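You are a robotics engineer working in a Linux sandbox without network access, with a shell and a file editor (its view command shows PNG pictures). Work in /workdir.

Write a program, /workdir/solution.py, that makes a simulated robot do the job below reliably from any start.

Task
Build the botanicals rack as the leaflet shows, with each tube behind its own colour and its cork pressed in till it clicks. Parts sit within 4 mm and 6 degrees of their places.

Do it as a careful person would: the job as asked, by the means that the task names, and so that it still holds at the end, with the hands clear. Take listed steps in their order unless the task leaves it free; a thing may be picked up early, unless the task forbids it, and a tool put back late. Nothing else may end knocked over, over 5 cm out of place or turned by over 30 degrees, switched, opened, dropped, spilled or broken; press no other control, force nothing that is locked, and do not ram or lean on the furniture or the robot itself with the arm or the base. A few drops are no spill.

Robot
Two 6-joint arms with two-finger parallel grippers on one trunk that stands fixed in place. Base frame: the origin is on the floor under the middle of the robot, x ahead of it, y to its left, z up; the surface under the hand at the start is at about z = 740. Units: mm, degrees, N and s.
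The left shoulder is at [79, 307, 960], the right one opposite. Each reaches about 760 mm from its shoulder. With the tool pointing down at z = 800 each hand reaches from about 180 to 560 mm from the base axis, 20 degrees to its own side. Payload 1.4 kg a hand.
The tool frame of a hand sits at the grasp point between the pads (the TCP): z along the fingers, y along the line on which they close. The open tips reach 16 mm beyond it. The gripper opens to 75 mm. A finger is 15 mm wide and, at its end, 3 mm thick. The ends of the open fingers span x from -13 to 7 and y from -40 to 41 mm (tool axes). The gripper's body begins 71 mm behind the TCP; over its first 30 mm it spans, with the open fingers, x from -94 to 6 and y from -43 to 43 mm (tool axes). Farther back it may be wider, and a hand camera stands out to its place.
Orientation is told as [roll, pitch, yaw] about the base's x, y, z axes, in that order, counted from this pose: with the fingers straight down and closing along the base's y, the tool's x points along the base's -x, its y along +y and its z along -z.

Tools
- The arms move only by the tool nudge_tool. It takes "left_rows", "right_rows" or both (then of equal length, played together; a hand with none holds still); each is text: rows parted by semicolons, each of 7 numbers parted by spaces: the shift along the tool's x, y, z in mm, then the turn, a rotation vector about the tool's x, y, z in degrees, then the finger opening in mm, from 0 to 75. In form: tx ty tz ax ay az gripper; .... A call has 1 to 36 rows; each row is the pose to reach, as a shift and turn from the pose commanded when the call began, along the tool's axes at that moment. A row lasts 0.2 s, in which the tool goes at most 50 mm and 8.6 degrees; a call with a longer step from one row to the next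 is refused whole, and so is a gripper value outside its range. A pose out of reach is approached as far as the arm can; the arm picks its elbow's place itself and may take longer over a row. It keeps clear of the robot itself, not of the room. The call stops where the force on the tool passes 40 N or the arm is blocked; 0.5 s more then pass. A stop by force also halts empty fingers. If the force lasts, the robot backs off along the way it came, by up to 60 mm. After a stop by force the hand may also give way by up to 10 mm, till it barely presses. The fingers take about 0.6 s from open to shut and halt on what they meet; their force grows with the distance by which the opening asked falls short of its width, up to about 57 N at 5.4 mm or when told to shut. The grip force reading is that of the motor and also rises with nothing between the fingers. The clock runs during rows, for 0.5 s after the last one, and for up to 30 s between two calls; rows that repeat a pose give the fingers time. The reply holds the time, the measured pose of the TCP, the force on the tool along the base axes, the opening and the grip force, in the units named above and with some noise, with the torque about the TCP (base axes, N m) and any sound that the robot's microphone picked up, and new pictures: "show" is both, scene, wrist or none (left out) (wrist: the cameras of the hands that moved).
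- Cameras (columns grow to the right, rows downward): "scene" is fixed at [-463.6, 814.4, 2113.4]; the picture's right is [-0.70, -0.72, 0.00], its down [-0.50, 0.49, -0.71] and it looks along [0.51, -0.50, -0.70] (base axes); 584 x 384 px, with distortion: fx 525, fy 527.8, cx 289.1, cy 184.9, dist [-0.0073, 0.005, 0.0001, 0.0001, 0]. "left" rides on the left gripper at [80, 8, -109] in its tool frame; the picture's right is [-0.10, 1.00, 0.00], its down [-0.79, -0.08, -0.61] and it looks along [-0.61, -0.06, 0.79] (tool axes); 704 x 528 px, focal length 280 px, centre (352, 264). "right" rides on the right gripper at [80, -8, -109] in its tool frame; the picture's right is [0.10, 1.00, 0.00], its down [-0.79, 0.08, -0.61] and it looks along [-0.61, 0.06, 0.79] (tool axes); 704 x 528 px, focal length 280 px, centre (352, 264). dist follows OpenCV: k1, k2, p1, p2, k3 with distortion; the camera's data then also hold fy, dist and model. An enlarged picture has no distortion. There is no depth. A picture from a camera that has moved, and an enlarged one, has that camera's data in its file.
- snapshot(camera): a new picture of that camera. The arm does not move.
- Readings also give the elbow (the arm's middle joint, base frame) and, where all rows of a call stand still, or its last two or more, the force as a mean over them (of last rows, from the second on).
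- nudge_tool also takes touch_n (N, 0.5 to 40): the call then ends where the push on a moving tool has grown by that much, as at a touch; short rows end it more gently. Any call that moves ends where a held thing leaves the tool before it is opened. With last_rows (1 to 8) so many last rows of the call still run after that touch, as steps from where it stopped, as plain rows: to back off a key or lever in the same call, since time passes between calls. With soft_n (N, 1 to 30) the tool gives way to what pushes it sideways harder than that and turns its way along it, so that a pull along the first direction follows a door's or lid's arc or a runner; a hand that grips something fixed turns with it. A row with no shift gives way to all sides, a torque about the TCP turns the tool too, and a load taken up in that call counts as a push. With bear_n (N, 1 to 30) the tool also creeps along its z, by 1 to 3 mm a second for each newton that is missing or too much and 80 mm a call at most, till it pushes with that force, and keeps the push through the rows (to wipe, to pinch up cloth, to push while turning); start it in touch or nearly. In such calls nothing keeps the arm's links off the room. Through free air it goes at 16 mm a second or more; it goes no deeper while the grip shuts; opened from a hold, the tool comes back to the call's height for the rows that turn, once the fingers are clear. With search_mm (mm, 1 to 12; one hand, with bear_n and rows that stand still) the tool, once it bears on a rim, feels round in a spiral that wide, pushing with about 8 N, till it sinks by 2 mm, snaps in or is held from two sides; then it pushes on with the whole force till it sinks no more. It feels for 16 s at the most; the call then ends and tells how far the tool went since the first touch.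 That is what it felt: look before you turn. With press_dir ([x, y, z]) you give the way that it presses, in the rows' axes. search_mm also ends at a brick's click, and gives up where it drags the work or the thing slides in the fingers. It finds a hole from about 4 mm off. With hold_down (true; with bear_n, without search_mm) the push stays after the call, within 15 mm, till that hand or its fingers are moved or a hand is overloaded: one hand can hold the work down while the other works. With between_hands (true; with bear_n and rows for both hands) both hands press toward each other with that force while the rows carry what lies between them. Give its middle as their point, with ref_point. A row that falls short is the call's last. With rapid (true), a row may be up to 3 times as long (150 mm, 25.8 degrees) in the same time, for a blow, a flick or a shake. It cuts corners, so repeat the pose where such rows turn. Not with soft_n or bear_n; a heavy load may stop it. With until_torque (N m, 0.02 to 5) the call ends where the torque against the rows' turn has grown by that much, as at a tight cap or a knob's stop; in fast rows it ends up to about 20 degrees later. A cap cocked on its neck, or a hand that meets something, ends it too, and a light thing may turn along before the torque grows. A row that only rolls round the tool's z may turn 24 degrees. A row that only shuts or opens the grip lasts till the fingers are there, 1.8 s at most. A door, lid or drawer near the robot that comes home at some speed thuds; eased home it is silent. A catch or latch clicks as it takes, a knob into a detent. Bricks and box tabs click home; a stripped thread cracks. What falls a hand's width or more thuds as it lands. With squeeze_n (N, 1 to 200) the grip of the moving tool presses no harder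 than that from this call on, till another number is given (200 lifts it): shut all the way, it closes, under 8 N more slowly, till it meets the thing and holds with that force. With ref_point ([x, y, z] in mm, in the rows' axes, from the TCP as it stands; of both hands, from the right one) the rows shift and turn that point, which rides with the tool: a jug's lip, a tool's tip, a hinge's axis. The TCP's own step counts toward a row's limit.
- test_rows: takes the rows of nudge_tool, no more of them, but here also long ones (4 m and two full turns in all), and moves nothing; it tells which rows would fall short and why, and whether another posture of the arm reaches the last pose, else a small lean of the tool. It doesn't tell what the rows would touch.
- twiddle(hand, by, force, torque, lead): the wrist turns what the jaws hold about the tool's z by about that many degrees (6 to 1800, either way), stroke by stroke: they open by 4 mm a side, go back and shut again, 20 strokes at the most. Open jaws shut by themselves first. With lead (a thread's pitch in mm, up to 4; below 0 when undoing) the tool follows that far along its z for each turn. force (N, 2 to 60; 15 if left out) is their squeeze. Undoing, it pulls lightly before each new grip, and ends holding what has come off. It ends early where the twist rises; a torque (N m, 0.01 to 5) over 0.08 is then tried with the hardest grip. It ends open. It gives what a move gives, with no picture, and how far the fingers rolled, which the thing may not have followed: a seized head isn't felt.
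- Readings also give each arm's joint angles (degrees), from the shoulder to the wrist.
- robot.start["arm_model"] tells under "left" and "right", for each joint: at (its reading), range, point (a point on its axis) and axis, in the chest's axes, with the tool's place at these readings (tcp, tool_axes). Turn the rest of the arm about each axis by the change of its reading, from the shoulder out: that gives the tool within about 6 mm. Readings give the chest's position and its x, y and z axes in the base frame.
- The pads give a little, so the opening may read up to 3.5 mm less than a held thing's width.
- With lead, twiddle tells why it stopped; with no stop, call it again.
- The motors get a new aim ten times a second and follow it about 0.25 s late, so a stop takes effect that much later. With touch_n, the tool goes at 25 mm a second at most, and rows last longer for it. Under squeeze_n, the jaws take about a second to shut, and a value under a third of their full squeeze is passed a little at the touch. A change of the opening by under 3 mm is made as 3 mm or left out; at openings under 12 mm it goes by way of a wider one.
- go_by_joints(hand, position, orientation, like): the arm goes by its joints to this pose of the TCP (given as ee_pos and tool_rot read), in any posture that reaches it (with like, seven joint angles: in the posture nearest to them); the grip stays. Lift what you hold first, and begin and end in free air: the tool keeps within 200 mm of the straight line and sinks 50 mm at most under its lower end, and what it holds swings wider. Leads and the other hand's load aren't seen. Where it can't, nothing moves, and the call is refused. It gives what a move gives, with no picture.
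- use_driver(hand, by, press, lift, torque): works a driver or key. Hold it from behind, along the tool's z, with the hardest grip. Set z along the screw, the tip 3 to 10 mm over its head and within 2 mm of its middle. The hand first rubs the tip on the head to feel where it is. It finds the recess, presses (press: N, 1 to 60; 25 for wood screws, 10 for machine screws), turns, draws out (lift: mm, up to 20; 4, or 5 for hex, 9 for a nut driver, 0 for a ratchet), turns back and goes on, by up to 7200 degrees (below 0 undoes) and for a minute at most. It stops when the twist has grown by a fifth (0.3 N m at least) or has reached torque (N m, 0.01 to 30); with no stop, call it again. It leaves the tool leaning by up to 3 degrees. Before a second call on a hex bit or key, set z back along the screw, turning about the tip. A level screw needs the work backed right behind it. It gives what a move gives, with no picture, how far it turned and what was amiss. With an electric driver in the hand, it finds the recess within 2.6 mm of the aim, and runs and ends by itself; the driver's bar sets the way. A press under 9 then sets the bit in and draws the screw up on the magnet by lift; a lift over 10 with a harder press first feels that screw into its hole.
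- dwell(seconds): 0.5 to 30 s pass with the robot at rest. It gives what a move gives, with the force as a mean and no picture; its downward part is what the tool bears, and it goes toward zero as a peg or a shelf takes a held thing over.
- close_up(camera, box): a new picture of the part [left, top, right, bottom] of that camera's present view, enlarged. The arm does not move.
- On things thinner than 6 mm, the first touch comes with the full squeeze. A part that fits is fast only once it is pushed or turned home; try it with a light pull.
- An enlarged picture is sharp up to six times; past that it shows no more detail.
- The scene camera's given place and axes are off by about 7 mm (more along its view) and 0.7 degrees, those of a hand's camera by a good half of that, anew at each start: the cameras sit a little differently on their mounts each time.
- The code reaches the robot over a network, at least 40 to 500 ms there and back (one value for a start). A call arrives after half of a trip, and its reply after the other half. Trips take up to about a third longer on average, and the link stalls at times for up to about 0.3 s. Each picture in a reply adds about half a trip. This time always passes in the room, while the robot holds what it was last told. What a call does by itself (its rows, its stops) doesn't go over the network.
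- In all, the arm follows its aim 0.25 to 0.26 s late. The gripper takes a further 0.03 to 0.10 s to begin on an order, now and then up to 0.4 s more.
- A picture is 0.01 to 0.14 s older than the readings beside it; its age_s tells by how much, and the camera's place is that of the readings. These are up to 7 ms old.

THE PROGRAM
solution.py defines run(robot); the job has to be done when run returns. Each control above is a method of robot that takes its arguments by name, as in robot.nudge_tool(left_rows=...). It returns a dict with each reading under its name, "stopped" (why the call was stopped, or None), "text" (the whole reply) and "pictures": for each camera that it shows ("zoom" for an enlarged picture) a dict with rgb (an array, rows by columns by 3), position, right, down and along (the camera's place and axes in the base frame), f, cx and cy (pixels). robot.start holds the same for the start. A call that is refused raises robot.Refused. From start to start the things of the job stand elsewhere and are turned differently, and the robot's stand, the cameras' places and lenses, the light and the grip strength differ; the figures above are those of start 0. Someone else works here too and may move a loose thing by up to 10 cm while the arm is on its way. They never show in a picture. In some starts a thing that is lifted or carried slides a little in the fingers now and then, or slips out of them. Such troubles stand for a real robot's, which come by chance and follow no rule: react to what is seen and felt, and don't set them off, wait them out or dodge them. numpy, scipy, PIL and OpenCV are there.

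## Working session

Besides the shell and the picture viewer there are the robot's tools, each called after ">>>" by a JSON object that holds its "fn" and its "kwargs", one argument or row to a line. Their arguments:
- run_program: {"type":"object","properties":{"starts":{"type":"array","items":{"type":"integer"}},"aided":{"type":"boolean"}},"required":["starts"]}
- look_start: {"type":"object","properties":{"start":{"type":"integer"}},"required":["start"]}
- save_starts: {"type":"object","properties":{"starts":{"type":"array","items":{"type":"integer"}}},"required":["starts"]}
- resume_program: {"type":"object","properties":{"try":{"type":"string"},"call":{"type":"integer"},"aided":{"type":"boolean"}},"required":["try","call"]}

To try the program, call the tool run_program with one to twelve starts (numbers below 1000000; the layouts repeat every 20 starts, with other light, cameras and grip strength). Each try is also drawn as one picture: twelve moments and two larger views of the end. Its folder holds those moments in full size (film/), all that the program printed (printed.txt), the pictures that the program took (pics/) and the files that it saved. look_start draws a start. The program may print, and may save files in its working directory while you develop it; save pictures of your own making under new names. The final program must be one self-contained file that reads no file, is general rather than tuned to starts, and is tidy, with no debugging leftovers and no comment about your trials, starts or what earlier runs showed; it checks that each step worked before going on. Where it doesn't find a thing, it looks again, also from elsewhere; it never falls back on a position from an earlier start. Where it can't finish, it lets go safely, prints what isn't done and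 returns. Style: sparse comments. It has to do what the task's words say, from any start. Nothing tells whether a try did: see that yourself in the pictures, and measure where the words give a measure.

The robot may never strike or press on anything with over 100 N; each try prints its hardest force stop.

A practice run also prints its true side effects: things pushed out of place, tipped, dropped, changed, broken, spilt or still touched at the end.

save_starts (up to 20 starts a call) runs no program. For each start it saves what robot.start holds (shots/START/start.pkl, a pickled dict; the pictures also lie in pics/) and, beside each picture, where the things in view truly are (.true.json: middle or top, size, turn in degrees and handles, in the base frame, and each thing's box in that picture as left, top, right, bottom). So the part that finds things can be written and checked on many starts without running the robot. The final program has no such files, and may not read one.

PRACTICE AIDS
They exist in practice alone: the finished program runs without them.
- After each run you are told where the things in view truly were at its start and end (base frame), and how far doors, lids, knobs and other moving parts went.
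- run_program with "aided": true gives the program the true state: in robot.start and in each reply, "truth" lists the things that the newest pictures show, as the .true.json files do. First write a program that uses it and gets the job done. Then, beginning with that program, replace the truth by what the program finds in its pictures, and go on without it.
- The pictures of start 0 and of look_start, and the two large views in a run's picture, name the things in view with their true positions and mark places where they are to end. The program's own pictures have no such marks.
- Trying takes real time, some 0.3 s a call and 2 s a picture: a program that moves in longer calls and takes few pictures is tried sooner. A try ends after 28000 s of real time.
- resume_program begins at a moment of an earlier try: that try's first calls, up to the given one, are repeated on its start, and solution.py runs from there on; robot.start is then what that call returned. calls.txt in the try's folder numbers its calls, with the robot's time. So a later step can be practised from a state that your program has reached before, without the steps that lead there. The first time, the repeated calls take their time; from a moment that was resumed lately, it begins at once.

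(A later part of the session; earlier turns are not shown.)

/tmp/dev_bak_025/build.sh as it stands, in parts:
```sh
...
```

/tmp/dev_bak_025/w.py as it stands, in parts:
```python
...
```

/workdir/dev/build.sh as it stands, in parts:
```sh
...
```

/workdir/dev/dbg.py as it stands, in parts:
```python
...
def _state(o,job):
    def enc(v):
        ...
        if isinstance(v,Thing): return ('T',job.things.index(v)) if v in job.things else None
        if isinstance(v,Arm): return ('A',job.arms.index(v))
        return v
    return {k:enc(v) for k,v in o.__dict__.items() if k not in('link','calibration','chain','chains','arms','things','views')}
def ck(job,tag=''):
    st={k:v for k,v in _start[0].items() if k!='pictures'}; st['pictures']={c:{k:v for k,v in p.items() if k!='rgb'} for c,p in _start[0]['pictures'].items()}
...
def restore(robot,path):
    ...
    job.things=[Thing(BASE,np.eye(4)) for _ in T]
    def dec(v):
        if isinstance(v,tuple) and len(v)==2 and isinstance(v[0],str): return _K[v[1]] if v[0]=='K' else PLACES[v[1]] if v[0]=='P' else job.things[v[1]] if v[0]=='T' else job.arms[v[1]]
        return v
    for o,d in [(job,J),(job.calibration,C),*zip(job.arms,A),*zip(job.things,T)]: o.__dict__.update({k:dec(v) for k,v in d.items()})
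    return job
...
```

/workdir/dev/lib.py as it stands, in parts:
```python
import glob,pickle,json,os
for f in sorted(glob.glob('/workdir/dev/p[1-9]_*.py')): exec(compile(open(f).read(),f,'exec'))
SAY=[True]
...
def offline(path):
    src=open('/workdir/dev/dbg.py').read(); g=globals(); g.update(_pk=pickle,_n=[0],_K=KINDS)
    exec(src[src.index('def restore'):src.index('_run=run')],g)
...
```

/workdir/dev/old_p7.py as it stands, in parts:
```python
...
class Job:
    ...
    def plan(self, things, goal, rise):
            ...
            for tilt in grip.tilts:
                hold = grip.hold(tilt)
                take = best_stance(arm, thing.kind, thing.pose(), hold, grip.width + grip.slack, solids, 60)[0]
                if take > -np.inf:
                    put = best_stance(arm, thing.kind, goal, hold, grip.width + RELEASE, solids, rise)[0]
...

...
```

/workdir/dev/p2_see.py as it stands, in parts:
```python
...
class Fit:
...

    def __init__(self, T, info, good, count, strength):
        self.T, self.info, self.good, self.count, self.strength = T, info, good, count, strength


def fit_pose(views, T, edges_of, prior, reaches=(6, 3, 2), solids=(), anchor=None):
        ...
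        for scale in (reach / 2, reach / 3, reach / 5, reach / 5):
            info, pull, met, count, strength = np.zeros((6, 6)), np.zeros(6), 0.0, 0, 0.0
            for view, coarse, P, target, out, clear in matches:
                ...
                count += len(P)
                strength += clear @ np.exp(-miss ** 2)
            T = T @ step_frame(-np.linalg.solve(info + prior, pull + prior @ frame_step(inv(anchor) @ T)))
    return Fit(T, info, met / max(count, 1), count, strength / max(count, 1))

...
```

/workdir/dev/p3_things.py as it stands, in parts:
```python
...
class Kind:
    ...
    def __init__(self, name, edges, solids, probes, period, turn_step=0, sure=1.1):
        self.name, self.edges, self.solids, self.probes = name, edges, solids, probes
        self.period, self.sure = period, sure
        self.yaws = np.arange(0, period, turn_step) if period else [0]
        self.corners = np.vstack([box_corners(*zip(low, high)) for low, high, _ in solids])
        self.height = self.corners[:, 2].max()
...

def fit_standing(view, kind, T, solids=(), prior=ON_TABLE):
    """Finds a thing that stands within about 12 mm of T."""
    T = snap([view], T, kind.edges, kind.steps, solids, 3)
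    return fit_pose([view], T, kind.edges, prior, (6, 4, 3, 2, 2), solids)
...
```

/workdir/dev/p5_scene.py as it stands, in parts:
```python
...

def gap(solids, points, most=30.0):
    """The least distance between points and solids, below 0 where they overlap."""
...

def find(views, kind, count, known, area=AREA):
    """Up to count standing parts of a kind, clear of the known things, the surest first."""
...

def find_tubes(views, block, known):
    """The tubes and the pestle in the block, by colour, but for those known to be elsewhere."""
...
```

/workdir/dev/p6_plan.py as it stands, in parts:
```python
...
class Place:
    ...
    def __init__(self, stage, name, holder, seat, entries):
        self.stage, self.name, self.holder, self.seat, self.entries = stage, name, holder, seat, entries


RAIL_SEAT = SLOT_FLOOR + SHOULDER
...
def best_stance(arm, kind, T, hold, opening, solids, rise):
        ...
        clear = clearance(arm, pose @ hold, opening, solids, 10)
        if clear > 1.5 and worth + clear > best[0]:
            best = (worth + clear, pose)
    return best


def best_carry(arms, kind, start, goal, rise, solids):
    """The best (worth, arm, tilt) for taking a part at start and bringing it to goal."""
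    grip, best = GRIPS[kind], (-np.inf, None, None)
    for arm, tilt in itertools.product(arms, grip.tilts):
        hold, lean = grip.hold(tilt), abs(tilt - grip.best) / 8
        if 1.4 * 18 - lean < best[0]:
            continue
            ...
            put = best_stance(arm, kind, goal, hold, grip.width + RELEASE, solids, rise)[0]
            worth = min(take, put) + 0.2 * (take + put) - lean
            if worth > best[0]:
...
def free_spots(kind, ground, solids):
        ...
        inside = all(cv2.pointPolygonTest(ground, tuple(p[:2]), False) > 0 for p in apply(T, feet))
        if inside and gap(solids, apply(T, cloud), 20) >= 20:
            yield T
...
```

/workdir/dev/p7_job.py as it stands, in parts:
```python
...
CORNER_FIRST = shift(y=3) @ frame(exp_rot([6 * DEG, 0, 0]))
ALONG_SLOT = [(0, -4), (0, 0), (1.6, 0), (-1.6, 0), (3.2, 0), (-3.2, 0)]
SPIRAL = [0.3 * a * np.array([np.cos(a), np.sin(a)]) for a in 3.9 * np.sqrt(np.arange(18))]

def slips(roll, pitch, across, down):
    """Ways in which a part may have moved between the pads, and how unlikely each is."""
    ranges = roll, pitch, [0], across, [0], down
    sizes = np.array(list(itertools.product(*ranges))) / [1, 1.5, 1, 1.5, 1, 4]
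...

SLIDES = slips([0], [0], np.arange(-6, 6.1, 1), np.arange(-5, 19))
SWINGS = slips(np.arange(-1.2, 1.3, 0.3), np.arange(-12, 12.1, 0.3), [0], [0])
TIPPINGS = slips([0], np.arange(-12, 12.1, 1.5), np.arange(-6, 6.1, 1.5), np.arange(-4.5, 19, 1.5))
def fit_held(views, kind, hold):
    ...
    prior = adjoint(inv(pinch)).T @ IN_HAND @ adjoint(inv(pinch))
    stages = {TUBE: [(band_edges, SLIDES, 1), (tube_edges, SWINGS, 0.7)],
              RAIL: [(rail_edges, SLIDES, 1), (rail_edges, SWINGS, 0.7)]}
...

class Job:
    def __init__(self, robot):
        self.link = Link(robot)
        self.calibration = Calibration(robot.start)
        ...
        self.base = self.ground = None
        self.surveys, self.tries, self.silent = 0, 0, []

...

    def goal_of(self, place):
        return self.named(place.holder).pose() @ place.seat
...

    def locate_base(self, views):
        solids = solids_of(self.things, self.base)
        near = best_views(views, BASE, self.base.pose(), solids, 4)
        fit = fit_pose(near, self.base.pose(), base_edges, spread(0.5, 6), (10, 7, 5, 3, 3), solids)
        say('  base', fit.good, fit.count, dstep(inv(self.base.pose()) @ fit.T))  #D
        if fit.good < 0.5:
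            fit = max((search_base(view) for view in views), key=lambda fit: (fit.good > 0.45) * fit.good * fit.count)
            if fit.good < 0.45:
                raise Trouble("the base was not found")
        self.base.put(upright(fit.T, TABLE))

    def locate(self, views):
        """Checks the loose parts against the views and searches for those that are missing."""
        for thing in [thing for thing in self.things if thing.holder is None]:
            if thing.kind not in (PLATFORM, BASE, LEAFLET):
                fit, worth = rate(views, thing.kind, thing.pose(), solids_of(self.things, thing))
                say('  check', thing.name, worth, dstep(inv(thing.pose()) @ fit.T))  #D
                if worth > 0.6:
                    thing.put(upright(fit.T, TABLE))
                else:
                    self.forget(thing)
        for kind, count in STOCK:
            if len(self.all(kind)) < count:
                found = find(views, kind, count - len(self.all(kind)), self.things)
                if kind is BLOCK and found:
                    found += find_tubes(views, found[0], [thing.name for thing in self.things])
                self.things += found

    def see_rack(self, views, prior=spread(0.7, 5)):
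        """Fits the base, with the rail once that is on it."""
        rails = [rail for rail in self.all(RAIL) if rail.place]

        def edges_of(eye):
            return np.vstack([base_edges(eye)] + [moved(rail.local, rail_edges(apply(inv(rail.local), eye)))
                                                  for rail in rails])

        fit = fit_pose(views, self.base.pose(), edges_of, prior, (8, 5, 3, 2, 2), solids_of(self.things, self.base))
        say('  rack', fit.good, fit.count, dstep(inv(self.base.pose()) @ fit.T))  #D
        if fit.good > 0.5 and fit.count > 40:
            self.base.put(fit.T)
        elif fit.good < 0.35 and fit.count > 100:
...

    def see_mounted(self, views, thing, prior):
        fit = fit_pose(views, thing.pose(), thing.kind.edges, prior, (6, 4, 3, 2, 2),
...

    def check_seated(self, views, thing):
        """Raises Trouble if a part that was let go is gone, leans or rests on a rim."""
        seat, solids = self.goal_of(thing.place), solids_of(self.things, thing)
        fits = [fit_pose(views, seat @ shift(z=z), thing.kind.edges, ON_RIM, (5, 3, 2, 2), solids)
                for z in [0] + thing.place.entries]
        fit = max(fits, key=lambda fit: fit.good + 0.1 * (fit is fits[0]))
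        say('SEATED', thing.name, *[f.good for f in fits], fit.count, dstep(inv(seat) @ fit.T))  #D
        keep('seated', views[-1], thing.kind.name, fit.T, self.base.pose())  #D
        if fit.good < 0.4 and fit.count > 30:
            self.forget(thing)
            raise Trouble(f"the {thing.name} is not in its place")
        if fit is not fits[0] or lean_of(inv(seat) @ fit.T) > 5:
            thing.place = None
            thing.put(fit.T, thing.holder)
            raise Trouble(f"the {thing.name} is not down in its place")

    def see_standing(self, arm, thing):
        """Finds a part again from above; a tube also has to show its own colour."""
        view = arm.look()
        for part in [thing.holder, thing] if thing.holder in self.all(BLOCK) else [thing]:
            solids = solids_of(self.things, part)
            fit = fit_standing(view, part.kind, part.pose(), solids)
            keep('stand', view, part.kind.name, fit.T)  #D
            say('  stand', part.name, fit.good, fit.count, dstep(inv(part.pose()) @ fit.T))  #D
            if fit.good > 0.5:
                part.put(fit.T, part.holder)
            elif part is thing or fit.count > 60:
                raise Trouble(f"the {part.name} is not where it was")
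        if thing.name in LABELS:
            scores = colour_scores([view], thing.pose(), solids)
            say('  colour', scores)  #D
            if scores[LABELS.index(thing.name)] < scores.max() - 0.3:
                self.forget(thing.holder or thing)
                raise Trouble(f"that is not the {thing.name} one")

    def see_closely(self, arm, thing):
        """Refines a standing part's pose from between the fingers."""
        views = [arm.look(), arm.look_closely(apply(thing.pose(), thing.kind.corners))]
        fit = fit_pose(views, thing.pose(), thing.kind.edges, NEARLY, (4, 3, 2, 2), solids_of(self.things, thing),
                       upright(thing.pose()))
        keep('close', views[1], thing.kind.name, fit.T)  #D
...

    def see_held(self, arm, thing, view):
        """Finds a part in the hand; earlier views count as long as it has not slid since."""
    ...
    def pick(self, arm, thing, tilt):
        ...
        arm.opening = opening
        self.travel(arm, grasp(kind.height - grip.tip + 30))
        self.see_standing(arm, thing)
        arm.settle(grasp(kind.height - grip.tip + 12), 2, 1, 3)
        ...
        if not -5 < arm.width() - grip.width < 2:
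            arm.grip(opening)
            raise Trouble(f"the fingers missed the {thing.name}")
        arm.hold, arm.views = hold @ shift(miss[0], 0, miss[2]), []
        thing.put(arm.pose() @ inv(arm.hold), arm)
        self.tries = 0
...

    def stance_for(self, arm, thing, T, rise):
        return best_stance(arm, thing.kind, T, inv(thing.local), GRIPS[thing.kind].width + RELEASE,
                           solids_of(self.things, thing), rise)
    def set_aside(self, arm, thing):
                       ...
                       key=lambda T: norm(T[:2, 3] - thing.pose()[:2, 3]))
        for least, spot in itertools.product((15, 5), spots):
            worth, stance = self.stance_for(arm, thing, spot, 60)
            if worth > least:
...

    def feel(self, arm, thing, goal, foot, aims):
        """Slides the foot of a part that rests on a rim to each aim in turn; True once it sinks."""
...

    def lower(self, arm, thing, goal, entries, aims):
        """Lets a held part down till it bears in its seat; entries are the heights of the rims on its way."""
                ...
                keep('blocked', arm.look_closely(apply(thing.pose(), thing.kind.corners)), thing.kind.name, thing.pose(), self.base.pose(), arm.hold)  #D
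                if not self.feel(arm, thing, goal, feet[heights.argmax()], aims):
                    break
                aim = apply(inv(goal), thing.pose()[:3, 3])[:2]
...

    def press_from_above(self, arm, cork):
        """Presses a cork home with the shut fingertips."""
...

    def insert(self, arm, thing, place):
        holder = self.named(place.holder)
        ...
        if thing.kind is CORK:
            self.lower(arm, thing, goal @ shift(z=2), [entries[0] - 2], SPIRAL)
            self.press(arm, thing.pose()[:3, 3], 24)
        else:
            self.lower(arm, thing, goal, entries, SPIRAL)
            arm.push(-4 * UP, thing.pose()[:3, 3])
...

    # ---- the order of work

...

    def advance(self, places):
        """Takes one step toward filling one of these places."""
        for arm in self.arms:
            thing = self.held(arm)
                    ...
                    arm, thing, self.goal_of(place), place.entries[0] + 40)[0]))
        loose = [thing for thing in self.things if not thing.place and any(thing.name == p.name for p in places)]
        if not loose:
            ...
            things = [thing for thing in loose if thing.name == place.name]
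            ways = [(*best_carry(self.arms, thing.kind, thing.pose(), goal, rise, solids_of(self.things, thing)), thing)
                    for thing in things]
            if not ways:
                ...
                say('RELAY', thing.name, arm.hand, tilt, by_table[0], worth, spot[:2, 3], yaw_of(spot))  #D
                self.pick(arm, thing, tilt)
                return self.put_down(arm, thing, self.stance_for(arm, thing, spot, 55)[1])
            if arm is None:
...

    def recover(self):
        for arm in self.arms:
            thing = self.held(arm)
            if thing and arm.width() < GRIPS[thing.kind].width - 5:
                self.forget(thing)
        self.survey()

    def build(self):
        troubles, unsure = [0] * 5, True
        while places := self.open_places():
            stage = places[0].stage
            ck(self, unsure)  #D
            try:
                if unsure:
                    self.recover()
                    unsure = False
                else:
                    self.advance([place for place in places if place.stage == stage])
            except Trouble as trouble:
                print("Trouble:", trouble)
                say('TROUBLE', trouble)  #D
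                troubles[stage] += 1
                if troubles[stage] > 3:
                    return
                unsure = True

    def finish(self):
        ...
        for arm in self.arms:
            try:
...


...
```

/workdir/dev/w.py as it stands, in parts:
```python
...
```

```bash
cd /workdir; cat > /tmp/ed1.py <<'E'
import re
def sub(f,a,b,n=1):
    s=open(f).read(); assert s.count(a)>=1,(f,a[:60]); assert n!=1 or s.count(a)==1,(f,'many',a[:60]); open(f,'w').write(s.replace(a,b))
def between(f,a,b,new):
    s=open(f).read(); i=s.index(a); j=s.index(b,i) if b else len(s); open(f,'w').write(s[:i]+new+s[j:])
E
cat > /tmp/ed2.py <<'E'
exec(open('/tmp/ed1.py').read())
f='dev/p2_see.py'
sub(f,'''good, count, strength):
        self.T, self.info, self.good, self.count, self.strength = T, info, good, count, strength''','''good, count):
        self.T, self.info, self.good, self.count = T, info, good, count''')
sub(f,'info, pull, met, count, strength = np.zeros((6, 6)), np.zeros(6), 0.0, 0, 0.0','info, pull, met, count = np.zeros((6, 6)), np.zeros(6), 0.0, 0')
sub(f,'                strength += clear @ np.exp(-miss ** 2)\n','')
sub(f,'met / max(count, 1), count, strength / max(count, 1))','met / max(count, 1), count)')
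f='dev/p5_scene.py'
sub(f,'''def gap(solids''','''def family(things, thing):
    """A thing and all that rides on it."""
    return [thing] + [part for other in things if other.holder is thing for part in family(things, other)]


def joined(parts):
    """The first part's kind, with the edges of all the parts."""
    kind = copy.copy(parts[0].kind)
    members = [(part.kind, inv(parts[0].pose()) @ part.pose()) for part in parts]

    def edges_of(eye):
        rows = []
        for member, T in members:
            edges = moved(T, member.edges(apply(inv(T), eye)))
            others = [(U, *solid) for other, U in members if U is not T for solid in other.solids]
            rows.append(edges[~hides(others, eye, edges[:, :3])])
        return np.vstack(rows)

    kind.edges = edges_of
    return kind


def gap(solids''')
sub(f,'''def find(views''','''def refind(views, things, thing):
    """Rates a standing part where it was; a long one, whose holes repeat, also against places near by."""
    parts = family(things, thing)
    kind, T, solids = joined(parts), thing.pose(), solids_of(things, *parts)
    rated, near = [rate(views, kind, T, solids)], T[:2, 3]
    if thing.kind in (BASE, RAIL, BLOCK):
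        for _, start in search(views, kind.probes, near - 120, near + 120, 4, yaw_of(T) + np.arange(-6, 7, 3)):
            if norm(start[:2, 3] - near) > 12:
                rated.append(rate(views, kind, start, solids))
    say('  refind', thing.name, *[(round(float(w), 2), f.count, int(norm(f.T[:2, 3] - near))) for f, w in rated])  #D
    return max(rated, key=lambda pair: pair[1] + 0.05 * (pair is rated[0]))


def find(views''')
between(f,'def find_tubes',None,'''def find_tubes(views, block, things):
    """The tubes and the pestle that are not among the things, by their colours in the block."""
    wanted = [name for name in LABELS if all(thing.name != name for thing in things)]
    solids = solids_of(things, block)
    free = [Thing(TUBE, block.pose() @ shift(*place), holder=block) for place in BLOCK_PLACES]
    free = [spot for spot in free if gap(solids, apply(spot.pose(), [[0, 0, 60]])) > 0]
    if not wanted or not free:
        return []
    if len(wanted) < len(LABELS):
        worths = [rate(views, TUBE, spot.pose(), solids_of(things))[1] for spot in free]
        say('  occupied', np.array(worths) * 10)  #D
        free = [spot for spot, worth in zip(free, worths) if worth > 0.4]
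    scores = np.reshape([colour_scores(views, spot.pose(), solids + solids_of(free, spot)) for spot in free], (-1, 6))
    scores, found = scores[:, [LABELS.index(name) for name in wanted]], []
    for i, j in zip(*linear_sum_assignment(-scores)):
        say('  tube', i, wanted[j], scores[i])  #D
        if scores[i, j] > -0.7:
            found.append(Thing(PESTLE if wanted[j] == "white" else TUBE, free[i].pose(), wanted[j], block))
    return found
''')
f='dev/p6_plan.py'
sub(f,'''        if clear > 1.5 and worth + clear > best[0]:
            best = (worth + clear, pose)
''','''        if clear > 1.5 and worth + clear > best[0]:
            hidden = hides(solids, (pose @ hold @ arm.mount)[:3, 3], apply(pose, [[0, 0, GRIPS[kind].tip]]))[0]
            best = max(best, (worth + clear - 2.5 * hidden, pose), key=lambda option: option[0])
''')
sub(f,'''def best_carry(arms, kind, start, goal, rise, solids):
    """The best (worth, arm, tilt) for taking a part at start and bringing it to goal."""''','''def best_carry(arms, kind, start, goal, rise, solids, failed=()):
    """The best (worth, arm, tilt) for taking a part at start and bringing it to goal; failed ways count less."""''')
sub(f,'''        hold, lean = grip.hold(tilt), abs(tilt - grip.best) / 8
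        if 1.4 * 18 - lean < best[0]:''','''        hold = grip.hold(tilt)
        cost = abs(tilt - grip.best) / 8 + 3 * sum(abs(tilt - was) < 8 for used, was in failed if used is arm)
        if 1.4 * 18 - cost < best[0]:''')
sub(f,'0.2 * (take + put) - lean','0.2 * (take + put) - cost')
sub(f,'gap(solids, apply(T, cloud), 20) >= 20','gap(solids, apply(T, cloud), 25) >= 25')

f='dev/p7_job.py'
between(f,'ALONG_SLOT =','\n\ndef slips','''ALONG_SLOT = [(0, -10), (0, 4), (1.5, 2), (-1.5, 2), (3, 2), (-3, 2)]
ZIGZAG = [(0, 0), (0, -6), (0, 6), (1.5, 5), (1.5, -5), (-1.5, -5), (-1.5, 5), (-3, 4), (-3, -4), (3, -4), (3, 4)]
BESIDE = step_grid([0], [0], [0], np.arange(-4.5, 5, 1.5), np.arange(-4.5, 5, 1.5), [0])
''')
between(f,'SLIDES = slips','SWINGS =','''SLIDES = [slips([0], [0], np.arange(-6, 6.1, 1), np.arange(*span)) for span in ((-5, 4), (4, 11), (11, 19))]
''')
between(f,'    stages = {TUBE','\n\nclass Job','''    ways = [[(kind.edges, TIPPINGS, 1.5)]]
    if kind in (TUBE, RAIL):
        ways = [[(band_edges if kind is TUBE else rail_edges, slides, 1), (kind.edges, SWINGS, 0.7)]
                for slides in SLIDES]
    fits = []
    for stages in ways:
        T = inv(hold)
        for edges, (steps, doubt), grain in stages:
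            T = snap(views, T, edges, pinch @ steps @ inv(pinch), (), grain, doubt * len(views))
        fits.append(fit_pose(views, T, kind.edges, prior, (3, 2, 2, 2)))
    return max(fits, key=lambda fit: fit.good - 0.04 * fits.index(fit))
''')
sub(f,'self.surveys, self.tries, self.silent = 0, 0, []','self.surveys = self.tries = 0\n        self.failed, self.unpressed, self.silent = [], [], []')
between(f,'    def locate_base','    def see_mounted','''    def locate_base(self, views):
        fit, worth = refind(views, self.things, self.base)
        if worth < 0.45:
            fit = max((search_base(view) for view in views), key=lambda fit: (fit.good > 0.45) * fit.good * fit.count)
            if fit.good < 0.45:
                raise Trouble("the base was not found")
        T, solids = upright(fit.T, TABLE), solids_of(self.things, self.base)
        fit = fit_pose(best_views(views, BASE, T, solids, 4), T, base_edges, spread(0.5, 6), (7, 5, 3, 3), solids)
        say('  base', fit.good, fit.count, dstep(inv(self.base.pose()) @ fit.T))  #D
        self.base.put(upright(fit.T, TABLE))

    def locate(self, views):
        """Checks the loose parts against the views and searches for those that are missing."""
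        for thing in [thing for thing in self.things if thing.holder is None]:
            if thing.kind not in (PLATFORM, BASE, LEAFLET):
                fit, worth = refind(views, self.things, thing)
                if worth > 0.55:
                    thing.put(upright(fit.T, TABLE))
                else:
                    self.forget(thing)
        for kind, count in STOCK:
            if len(self.all(kind)) < count:
                self.things += find(views, kind, count - len(self.all(kind)), self.things)
        for block in self.all(BLOCK):
            self.things += find_tubes(views, block, self.things)
        for place in self.next_places():
            if sum(thing.name == place.name for thing in self.things) < sum(p.name == place.name for p in PLACES):
                self.find_seated(views, place)

    def find_seated(self, views, place):
        """A part that is missing may have dropped into its place."""
        seat = self.goal_of(place)
        fit, worth = rate(views, place.kind, seat, solids_of(self.things))
        say('  there?', place.name, place.holder, worth, dstep(inv(seat) @ fit.T))  #D
        if worth > 0.6 and norm((fit.T - seat)[:3, 3]) < 6:
            self.things.append(Thing(place.kind, seat, place.name, self.named(place.holder)))
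            self.things[-1].place = place
            if place.kind is CORK:
                self.unpressed.append(self.things[-1])

    def see_rack(self, views, prior=spread(0.7, 5)):
        """Fits the base, with the rail once that is on it."""
        parts = [self.base] + [rail for rail in self.all(RAIL) if rail.place]
        edges, solids, T = joined(parts).edges, solids_of(self.things, *parts), self.base.pose()
        fit = fit_pose(views, T, edges, prior, (8, 5, 3, 2, 2), solids)
        if fit.good < 0.72 and fit.count > 100:
            again = fit_pose(views, refind(views[:1], self.things, self.base)[0].T, edges, prior, (5, 3, 2, 2), solids)
            if again.good > fit.good + 0.1 and again.count > 100:
                fit = again
        say('  rack', fit.good, fit.count, dstep(inv(T) @ fit.T))  #D
        if fit.count > 100 and (fit.good < 0.35 or norm((fit.T - T)[:3, 3]) > 20):
            keep('rack', views[0], 'base', fit.T)  #D
            raise Trouble("the rack is not where it was")
        if fit.good > 0.5 and fit.count > 40:
            self.base.put(fit.T)

''')
between(f,'    def check_seated','    def see_held','''    def check_seated(self, views, thing):
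        """Raises Trouble if a part that was let go is gone, leans or rests on a rim."""
        seat, solids, edges = self.goal_of(thing.place), solids_of(self.things, thing), thing.kind.edges
        starts = [seat] + [snap(views, seat @ shift(z=z), edges, BESIDE, solids, 1.5) for z in [0] + thing.place.entries]
        fits = [fit_pose(views, T, edges, ON_RIM, (4, 3, 2, 2), solids) for T in starts]
        fit = max(fits, key=lambda fit: fit.good + 0.15 * (fit in fits[:2]))
        say('SEATED', thing.name, *[f.good for f in fits], fit.count, dstep(inv(seat) @ fit.T))  #D
        keep('seated', views[-1], thing.kind.name, fit.T, self.base.pose())  #D
        if fit.good < 0.33 and fit.count > 30:
            self.forget(thing)
            raise Trouble(f"the {thing.name} is not in its place")
        if fit not in fits[:2] or lean_of(inv(seat) @ fit.T) > 5:
            thing.place = None
            thing.put(fit.T, thing.holder)
            raise Trouble(f"the {thing.name} is not down in its place")

    def see_standing(self, arm, thing):
        """Finds a part again from above; a tube also has to show its own colour."""
        view = arm.look()
        part = thing.holder if thing.holder in self.all(BLOCK) else thing
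        fit, worth = refind([view], self.things, part)
        keep('stand', view, part.kind.name, fit.T)  #D
        say('  stand', part.name, fit.good, fit.count, dstep(inv(part.pose()) @ fit.T))  #D
        if worth < 0.45 or norm((fit.T - part.pose())[:3, 3]) > 20:
            if thing.holder and part is thing:
                self.forget(thing)
            raise Trouble(f"the {part.name} is not where it was")
        part.put(fit.T, part.holder)
        if thing.name in LABELS:
            scores = colour_scores([view], thing.pose(), solids_of(self.things, thing))
            say('  colour', scores)  #D
            if scores[LABELS.index(thing.name)] < scores.max() - 0.3:
                self.forget(part)
                raise Trouble(f"that is not the {thing.name} one")

    def see_closely(self, arm, thing):
        """Refines a standing part's pose from between the fingers, if it shows well enough."""
        views = [arm.look(), arm.look_closely(apply(thing.pose(), thing.kind.corners))]
        fit = fit_pose(views, thing.pose(), thing.kind.edges, NEARLY, (4, 3, 2, 2), solids_of(self.things, thing),
                       upright(thing.pose()))
        keep('close', views[1], thing.kind.name, fit.T)  #D
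        say('  close', thing.name, fit.good, fit.count, dstep(inv(thing.pose()) @ fit.T))  #D
        if fit.good > 0.45:
            thing.put(fit.T, thing.holder)

''')
sub(f,'''    def goal_of(''','''    def next_places(self):
        """The open places of the leaflet's first unfinished step."""
        places = self.open_places()
        return [place for place in places if place.stage == places[0].stage]

    def goal_of(''')
sub(f,'''            arm.grip(opening)
            raise Trouble(f"the fingers missed''','''            arm.grip(opening)
            arm.nudge((kind.height - grip.tip + 30) * UP)
            self.forget(thing)
            raise Trouble(f"the fingers missed''')
sub(f,'''    def stance_for(self, arm, thing, T, rise):
        return best_stance(arm, thing.kind, T, inv(thing.local), GRIPS[thing.kind].width + RELEASE,''','''    def stance_for(self, arm, thing, T, rise, slack=RELEASE):
        return best_stance(arm, thing.kind, T, inv(thing.local), GRIPS[thing.kind].width + slack,''')
sub(f,'''        for least, spot in itertools.product((15, 5), spots):
            worth, stance = self.stance_for(arm, thing, spot, 60)''','''        for least, spot in itertools.product((15, 5), spots):
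            worth, stance = self.stance_for(arm, thing, spot, 60, GRIPS[thing.kind].slack)''')
between(f,'    def feel(','    def lower(','''    def feel(self, arm, thing, goal, foot, aims, pivot):
        """Slides the foot of a part that rests on a rim to each aim in turn; True once it sinks.

        The part swings about a point that lies by pivot above the foot."""
        def at():
            return apply(inv(goal) @ thing.pose(), foot) - foot

        start, turn = at(), (inv(goal) @ thing.pose())[:3, :3]
        for aim in aims:
            force = np.zeros(2)
            for _ in range(int(norm(aim - at()[:2]) / 1.5) + 4):
                way = aim - at()[:2]
                if norm(way) < 0.6:
                    break
                to = at() + np.r_[min(norm(way), 1.5) * unit(way), 0]
                R = exp_rot(cross(to - start, UP) / pivot) @ turn
                T = goal @ frame(R, to + foot - R @ foot) @ inv(thing.local)
                if arm.push(goal[:3, :3] @ np.r_[force, -3], apply(thing.pose(), foot), T)["stopped"]:
                    return False
                say('   feel', np.array(aim, float), force, at())  #D
                if at()[2] < start[2] - 2.4:
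                    return True
                force = force + 0.3 * (to - at())[:2]
                force *= 3.5 / max(norm(force), 3.5)
        return False

''')
sub(f,'''                if not self.feel(arm, thing, goal, feet[heights.argmax()], aims):
                    break''','''                depth = entries[0] - heights.max()
                if depth < -8 or not self.feel(arm, thing, goal, feet[heights.argmax()], aims,
                                               depth - 6 if depth > 40 else np.inf):
                    break''')
between(f,'    def press_from_above','    def insert(','''    def press_home(self, cork):
        """Presses a cork that has not clicked with the shut fingertips."""
        grip, solids = GRIPS[CORK], solids_of(self.things, cork)
        _, arm, tilt = best_carry(self.arms, CORK, cork.pose(), cork.pose(), 60, solids)
        if arm is None:
            raise Trouble("the cork is out of reach")
        stance = best_stance(arm, CORK, cork.pose(), grip.hold(tilt), grip.width + RELEASE, solids, 60)[1]
        tool = inv(cork.pose()) @ stance @ shift(z=CORK.height - grip.tip) @ grip.hold(tilt)
        self.use(arm)
        arm.opening = grip.width + RELEASE
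        self.travel(arm, shift(z=35) @ cork.pose() @ tool)
        views = [arm.look(), arm.look_closely(apply(cork.holder.pose(), TUBE.corners))]
        self.see_rack(views)
        self.see_mounted(views, cork.holder, IN_HOLE)
        top = apply(cork.pose(), [0, 0, CORK.height])
        arm.grip(0)
        arm.settle(shift(z=10) @ cork.pose() @ tool)
        self.link.clicked = False
        self.touch_down(arm, 18)
        self.press(arm, top, 36)
        for _ in range(2):
            arm.push(np.zeros(3), top)
        arm.nudge(30 * UP)
        self.unpressed.remove(cork)
        if not self.link.clicked:
            self.silent.append(cork.holder.name)

''')
sub(f,'''[entries[0] - 2], SPIRAL)
            self.press(arm, thing.pose()[:3, 3], 24)''','''[entries[0] - 2], ZIGZAG)
            self.press(arm, thing.pose()[:3, 3], 30)''')
sub(f,'entries, SPIRAL)','entries, ZIGZAG)')
between(f,'''        views = [arm.look(), arm.look_closely(apply(thing.pose(), thing.kind.corners))]
        self.see_rack(views)
        self.check_seated''','    # ---- the order of work','''        if thing.kind is CORK and self.link.clicked:
            return
        if thing.kind is CORK:
            self.unpressed.append(thing)
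        views = [arm.look(), arm.look_closely(apply(thing.pose(), thing.kind.corners))]
        self.see_rack(views)
        self.check_seated(views, thing)

''')
sub(f,'''            thing.place = None
            thing.put(fit.T, thing.holder)
''','''            thing.place = None
            thing.put(fit.T, thing.holder)
''')
sub(f,'''    def advance(self, places):
        """Takes one step toward filling one of these places."""
''','''    def advance(self):
        """Takes one step toward filling one of the next places."""
        places = self.next_places()
''')
sub(f,'''        loose = [thing for thing in self.things if not thing.place and''','''        if self.unpressed:
            return self.press_home(self.unpressed[0])
        loose = [thing for thing in self.things if not thing.place and''')
sub(f,'''            ways = [(*best_carry(self.arms, thing.kind, thing.pose(), goal, rise, solids_of(self.things, thing)), thing)
                    for thing in things]''','''            failed = [way for was, *way in self.failed if was is place]
            ways = [(*best_carry(self.arms, thing.kind, thing.pose(), goal, rise, solids_of(self.things, thing), failed),
                     thing) for thing in things]''')
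sub(f,'''        self.pick(arm, thing, tilt)
        self.insert(arm, thing, place)''','''        self.failed.append((place, arm, tilt))
        self.pick(arm, thing, tilt)
        self.insert(arm, thing, place)''')
between(f,'    def recover(',None,'''    def recover(self):
        for arm in self.arms:
            thing = self.held(arm)
            if thing and arm.width() < GRIPS[thing.kind].width - 5:
                self.forget(thing)
        self.survey()

    def build(self):
        """Works through the leaflet; after a trouble it looks over the table again."""
        troubles, unsure, fewest = 0, True, len(PLACES)
        while (self.open_places() or self.unpressed) and troubles < 7:
            ck(self, unsure)  #D
            try:
                if unsure:
                    self.recover()
                    unsure = False
                else:
                    self.advance()
                if len(self.open_places()) < fewest:
                    troubles, fewest = 0, len(self.open_places())
            except Trouble as trouble:
                print("Trouble:", trouble)
                say('TROUBLE', trouble)  #D
                troubles, unsure = troubles + 1, True
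            self.unpressed = [cork for cork in self.unpressed if cork.place and cork in self.things]

    def finish(self):
        """Puts down what the hands hold, takes them clear and tells what is left undone."""
        for arm, attempt in itertools.product(self.arms, range(3)):
            try:
                if self.held(arm):
                    self.set_aside(arm, self.held(arm))
                self.park(arm)
            except Trouble as trouble:
                print("Trouble:", trouble)
                arm.nudge(25 * UP)
        if self.open_places():
            print("Not in place:", ", ".join(place.name for place in self.open_places()))
        for name in self.silent + [cork.holder.name for cork in self.unpressed]:
            print(f"The cork of the {name} tube did not click.")


def run(robot):
    job = Job(robot)
    job.build()
    job.finish()
''')
f='dev/p6_plan.py'
sub(f,'''        self.stage, self.name, self.holder, self.seat, self.entries = stage, name, holder, seat, entries
''','''        self.stage, self.name, self.holder, self.seat, self.entries = stage, name, holder, seat, entries
        self.kind = (SIDE, RAIL, TUBE, CORK, PESTLE)[stage]
''')
f='dev/dbg.py'
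sub(f,'''        if isinstance(v,Arm): return ('A',job.arms.index(v))
''','''        if isinstance(v,Arm): return ('A',job.arms.index(v))
        if isinstance(v,list): return [enc(x) for x in v]
        if isinstance(v,tuple): return ('L',[enc(x) for x in v])
''')
sub(f,'''    def dec(v):
''','''    def dec(v):
        if isinstance(v,list): return [dec(x) for x in v]
        if isinstance(v,tuple) and v[0]=='L': return tuple(dec(v[1]))
''')
E
python3 /tmp/ed2.py && dev/build.sh dbg
cat > /tmp/t72.py <<'E'
import sys; sys.path.insert(0,'/workdir/dev')
from lib import *
SAY[0]=False
def state(run,k,after):
    L=open(f'/workdir/runs/{run}/log.txt').read().split('\n'); i=next(n for n,l in enumerate(L) if l.startswith(f'  @{k} '))
    seq=L[i:] if after else L[i::-1]
    c=next((l for l in seq if l.startswith('CK')),None)
    return c and offline(f'/workdir/runs/{run}/ck{c.split()[1]}.pkl')
if __name__=='__main__':
  for s in range(102,114):
    run=f'025_start{s}'; K=loadk(run); out=[]
    for k,r in enumerate(K):
        if r[0]=='stand' and r[10] in('rail','block') and len(out)<3:
            job=state(run,k,False); v=unk(r); th=job.named(r[10]); T=v.more[1]; res=''
            if s==104: T=T@shift(x=0)
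            for d in ([(0,0),(42,0),(-42,0),(84,0),(-84,0),(25,0),(30,40)] if r[10]=='rail' else [(0,0),(55,0),(-55,0),(0,60),(0,-60),(25,0),(55,60)]):
                th.put(T@shift(*d)); fit,w=refind([v],job.things,th); e=norm((fit.T-T)[:2,3]); m=norm((fit.T-th.pose())[:3,3])
                res+=('.' if e<5 else 'T' if w<.45 or m>20 else 'X(%.2f)'%w)+('%.2f/%d'%(w,fit.count) if d==(0,0) else '')
            out.append(r[10][0]+' '+res)
    print(s,' | '.join(out))
E
time python3 /tmp/t72.py
```

```text
1987 solution.py
102 r .1.00/233.X(0.79).T.. | b .0.84/525...... | b .0.83/508......
103 r .1.00/205X(0.96)X(0.88)X(0.85).X(0.96)T | b .0.86/577...... | b .0.86/480......
104 r T0.80/235TX(0.70)X(0.83).TT | r X(0.50)0.50/264TX(0.49)X(0.49)X(0.47)X(0.49)T | r X(0.52)0.52/258TTTX(0.49)X(0.51)T
105 r .0.95/233...... | b .0.51/450.T.T.. | b .0.49/450X(0.51)..T..
106 r .1.00/235...... | b .0.83/302X(0.61)X(0.55)X(0.53)TTX(0.57) | b .0.81/290X(0.63)X(0.52)TTTX(0.49)
107 r .0.79/235...... | b .0.78/523...... | b .0.65/405TX(0.49)TTTT
108 r .0.98/235...... | b .0.80/439...... | b .0.76/443......
109 r .0.98/231.X(0.88).X(0.85).. | b .0.78/499TX(0.50)X(0.47)TTX(0.57) | b .0.78/470......
110 
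111 r .0.93/235...... | b .0.78/476...... | b .0.77/520......
112 r .0.81/233.X(0.72).X(0.72).. | b .0.66/408.T.... | b .0.63/249TTTTTT
113 r .0.97/235...... | b .0.82/526X(0.48)X(0.48)X(0.53)TT. | b .0.81/477TTTTTT
real	1m5.443s
user	1m2.995s
sys	0m0.488s
```

```bash
cd /workdir; a=""; for s in 103 109 112; do k=$(grep -B1 'stand rail' runs/025_start$s/log.txt | head -1 | tr -d ' @' | sed 's/stand//'); a="$a 025_start$s:$k"; done; python3 dev/w.py 3 0.55 $a
```

```text
(no output)
```

View /tmp/m.png

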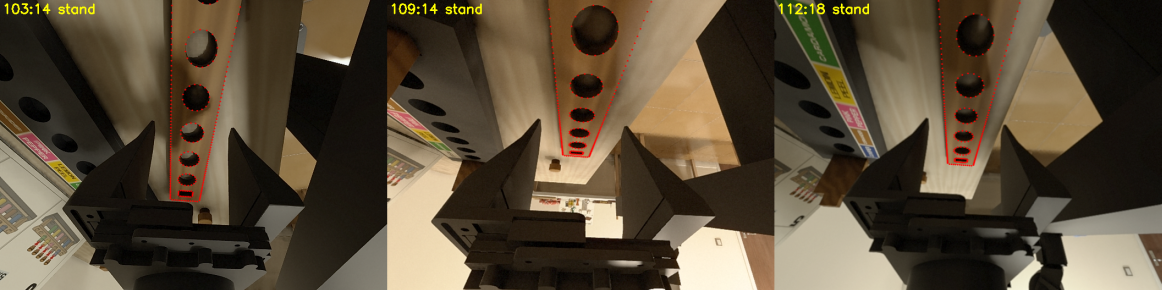

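```bash
cd /workdir; cat > /tmp/ed3.py <<'E'
exec(open('/tmp/ed1.py').read())
f='dev/p5_scene.py'
between(f,'def refind','def find(views','''def refind(views, things, thing):
    """Rates a standing part where it was; a large one, whose holes repeat, also against places near by."""
    parts = family(things, thing)
    kind, T, solids = joined(parts), thing.pose(), solids_of(things, *parts)
    rated, starts = [rate(views, kind, T, solids)], []
    if thing.kind in (BASE, RAIL, BLOCK):
        starts.append(snap(best_views(views, kind, T, solids, 2), T, kind.edges, PUSHES, solids, 4))
    if thing.kind in (BASE, RAIL):
        starts += [rated[0][0].T @ shift(x) for x in range(-105, 106, 21) if x]
    rated += [rate(views, kind, start, solids) for start in starts]
    say('  refind', thing.name, *[f'{w:.2f}' for f, w in rated])  #D
    return max(rated, key=lambda pair: pair[1] + 0.04 * (pair is rated[0]))


''')
f='dev/p3_things.py'
sub(f,'''

def fit_standing''','''PUSHES = step_grid([0], [0], [0], np.arange(-108, 109, 4), np.arange(-108, 109, 4), [0])


def fit_standing''')
f='dev/p7_job.py'
sub(f,'''        self.travel(arm, grasp(kind.height - grip.tip + 30))
''','''        if kind is RAIL and arm.room(grasp(100)) > 2:
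            self.travel(arm, grasp(100))
            self.see_standing(arm, thing)
        self.travel(arm, grasp(kind.height - grip.tip + 30))
''')
E
python3 /tmp/ed3.py && dev/build.sh dbg; time python3 /tmp/t72.py
```

```text
1992 solution.py
102 r .1.00/233...... | b .0.84/525...... | b .0.83/508......
103 r .1.00/205X(0.96)...X(0.96)T | b .0.86/577...... | b .0.86/480......
104 r T0.81/236TTX(0.83)TTT | r X(0.50)0.50/264TTX(0.49)TX(0.49)T | r X(0.52)0.52/258TTTTX(0.51)T
105 r .0.95/233...... | b .0.51/450X(0.52)X(0.47).... | b .0.49/450X(0.51).....
106 r .1.00/235...... | b .0.83/302...T.. | b .0.81/290.X(0.52)....
107 r .0.79/235.....T | b .0.78/523...... | b .0.65/405......
108 r .0.98/235...... | b .0.80/439...... | b .0.76/443......
109 r .0.98/231...... | b .0.78/499...... | b .0.78/470......
110 
111 r .0.93/235...... | b .0.78/476...... | b .0.77/520......
112 r .0.81/233...... | b .0.66/408...... | b .0.63/249T....T
113 r .0.97/235...... | b .0.82/526...... | b .0.81/477......
real	1m26.531s
user	1m23.614s
sys	0m1.422s
```

```bash
cd /workdir; cat > /tmp/ed4.py <<'E'
exec(open('/tmp/ed1.py').read())
f='dev/p7_job.py'
sub(f,'if worth < 0.45 or norm((fit.T - part.pose())','if worth < part.kind.least or norm((fit.T - part.pose())')
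sub(f,'if worth > 0.55:\n','if worth > thing.kind.least + 0.1:\n')
f='dev/p3_things.py'
sub(f,'''        self.period, self.sure = period, sure
''','''        self.period, self.sure = period, sure
        self.least = 0.35 if name in ("block", "tube") else 0.5
''')
E
python3 /tmp/ed4.py; cat > /tmp/t73.py <<'E'
import sys; sys.path.insert(0,'/workdir/dev')
from lib import *
kind=sys.argv[1]
for run in sys.argv[2:]:
    K=loadk(run); last=None; out=''
    for i,r in enumerate(K):
        if r[0]!='held' or r[10]!=kind or len(r)<14: continue
        v=unk(r); hold=v.more[3]; k=KINDS[kind]
        if last is None or abs(hold-last).max()>1e-6: out+=' |'
        last=hold; f=fit_held([v],k,hold); pinch=tool_pose((0,0,GRIPS[k].tip+4),GRIPS[k].heading)
        d=dstep(inv(pinch)@hold@f.T@pinch); out+=' %d'%round(d[5])+('(%d:%.2f)'%(i,f.good) if f.good<.55 or abs(d[5])>3 else '')
    print(run[-3:],out)
E
time python3 /tmp/t73.py tube 024_start0 024_start1 025_start1{02,03,07,08,09,11,12,13}; python3 /tmp/t73.py rail 024_start0 024_start1 025_start1{02,03,05,06,07,08,09,11,12,13} | tr '\n' ';'
```

```text
rt0  | 0 6(29:0.70) | 7(33:0.82) 7(34:0.82) 7(35:0.81) 7(37:0.81) 7(38:0.84) 7(39:0.87) 7(41:0.84)
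rt1  | 0 0 0 0 | -4(35:0.86) -4(36:0.81) -4(37:0.86) | 0 0 1 | 0 0 0 | 0 0 0 | 0 0 0
102  | 0 0 0 | 0 0 0 | -1 -1 -1 | -1 -1 -1 | -1 -1 -2
103  | 0 0 0 | 0 0 0 | 0 0 0 | 0 0 0 | 1 1 1
107  | 0 0 0 | -5(31:0.79) -4(32:0.80) -4(33:0.82) | -1 -1 -2 | -1 -2 -1 | 0 0 0
108  | 0 0 1 | 0 0 0 | 0 0 0 | 0 0 0 | 0 0 0
109  | 0 0 0 0 0 0 0 | 0 0 0 | 0 0 0 | 0 0 0 | 0 0 0 | -1 -1 -1
111  | 0 0 0 | 0 0 0 | 2 2 2 | 0 0 0
112  | 0 0 0 | -1 -1 -1 | -1 -1 -1 | 0 -1 0 | -1 0 -1
113  | 0 0 0 | 0 0 0 | 0 0 0 | 0 0 0 | -1 -1 0
rt0  | 0 0 0;rt1  | 0 0 0;102  | 0 0 0;103  | 0 0 0;105  | 0 0 0;106  | 0 0 0;107  | 0 0 0;108  | 0 0 0;109  | 0 0 0;111  | 0 0 0;112  | 0 0 0;113  | 0 0 0;
real	0m10.980s
user	0m10.651s
sys	0m0.226s
```

```bash
cd /workdir; cat > /tmp/t74.py <<'E'
exec(open('/tmp/t72.py').read().split("if __name__")[0])
for s in (102,103,107,108,109,112,113):
    run=f'025_start{s}'; K=loadk(run); out=[]
    for k,r in enumerate(K):
        if r[0]!='seated': continue
        job=state(run,k,True) or state(run,k,False); v=unk(r); kind=KINDS[r[10]]; job.base.put(v.more[2])
        pl=min((p for p in PLACES if p.kind is kind and any(t.name==p.holder for t in job.things)),key=lambda p:norm((job.goal_of(p)-v.more[1])[:2,3]))
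        seat=job.goal_of(pl); solids=solids_of([t for t in job.things if not(t.kind is kind and norm((t.pose()-seat)[:2,3])<15) and not isinstance(t.holder,Arm)]); edges=kind.edges; views=[v]
        starts=[seat]+[snap(views,seat@shift(z=z),edges,BESIDE,solids,1.5) for z in [0]+pl.entries]
        fits=[fit_pose(views,T,edges,ON_RIM,(4,3,2,2),solids) for T in starts]
        a=max(f.good for f in fits[:2]); b=max(f.good for f in fits[2:])
        out.append('%s%d/%d'%(kind.name[0],a*100,b*100)+('!%d'%k if a<.4 or b>a+.05 else ''))
    print(s,*out)
E
python3 /tmp/t74.py
```

```text
102 s54/64!13 r92/44 t82/61 t83/66 t81/66 t58/60 t61/60 c71/25 c86/38 c93/29
103 s96/63 s81/61 r98/45 t84/52 t92/52 t86/65 t86/65 t87/59 c86/23 c88/42 c84/53
107 s86/45 s68/58 r87/55 t82/74 t73/72 t85/82 t85/70 t80/57 c56/12
108 s84/46 s80/54 r96/35 t80/60 t78/57 t80/58 t72/58 t86/62 c87/21 c66/25 c84/20 c73/30 c75/15 p86/50
109 s89/53 s70/70 r96/33 t63/61 t78/70 t66/64 t55/56 t70/62
112 s98/70 s88/45 r89/27 t79/66 t62/62 t71/56 t75/62 t64/64 c64/10 c75/24 c77/25 c80/15 c75/18 p56/46
113 s70/33 s69/53 r88/44 t71/60 t62/66 t64/56 t58/65!52 t68/52 c81/11 c88/18 c88/22 c86/12 c75/24 p65/51
```

```bash
cd /workdir; sed -i 's/fit.good + 0.15 \* (fit in fits\[:2\])/fit.good + 0.2 * (fit in fits[:2])/' dev/p7_job.py; dev/build.sh dbg
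```

```text
1993 solution.py
```

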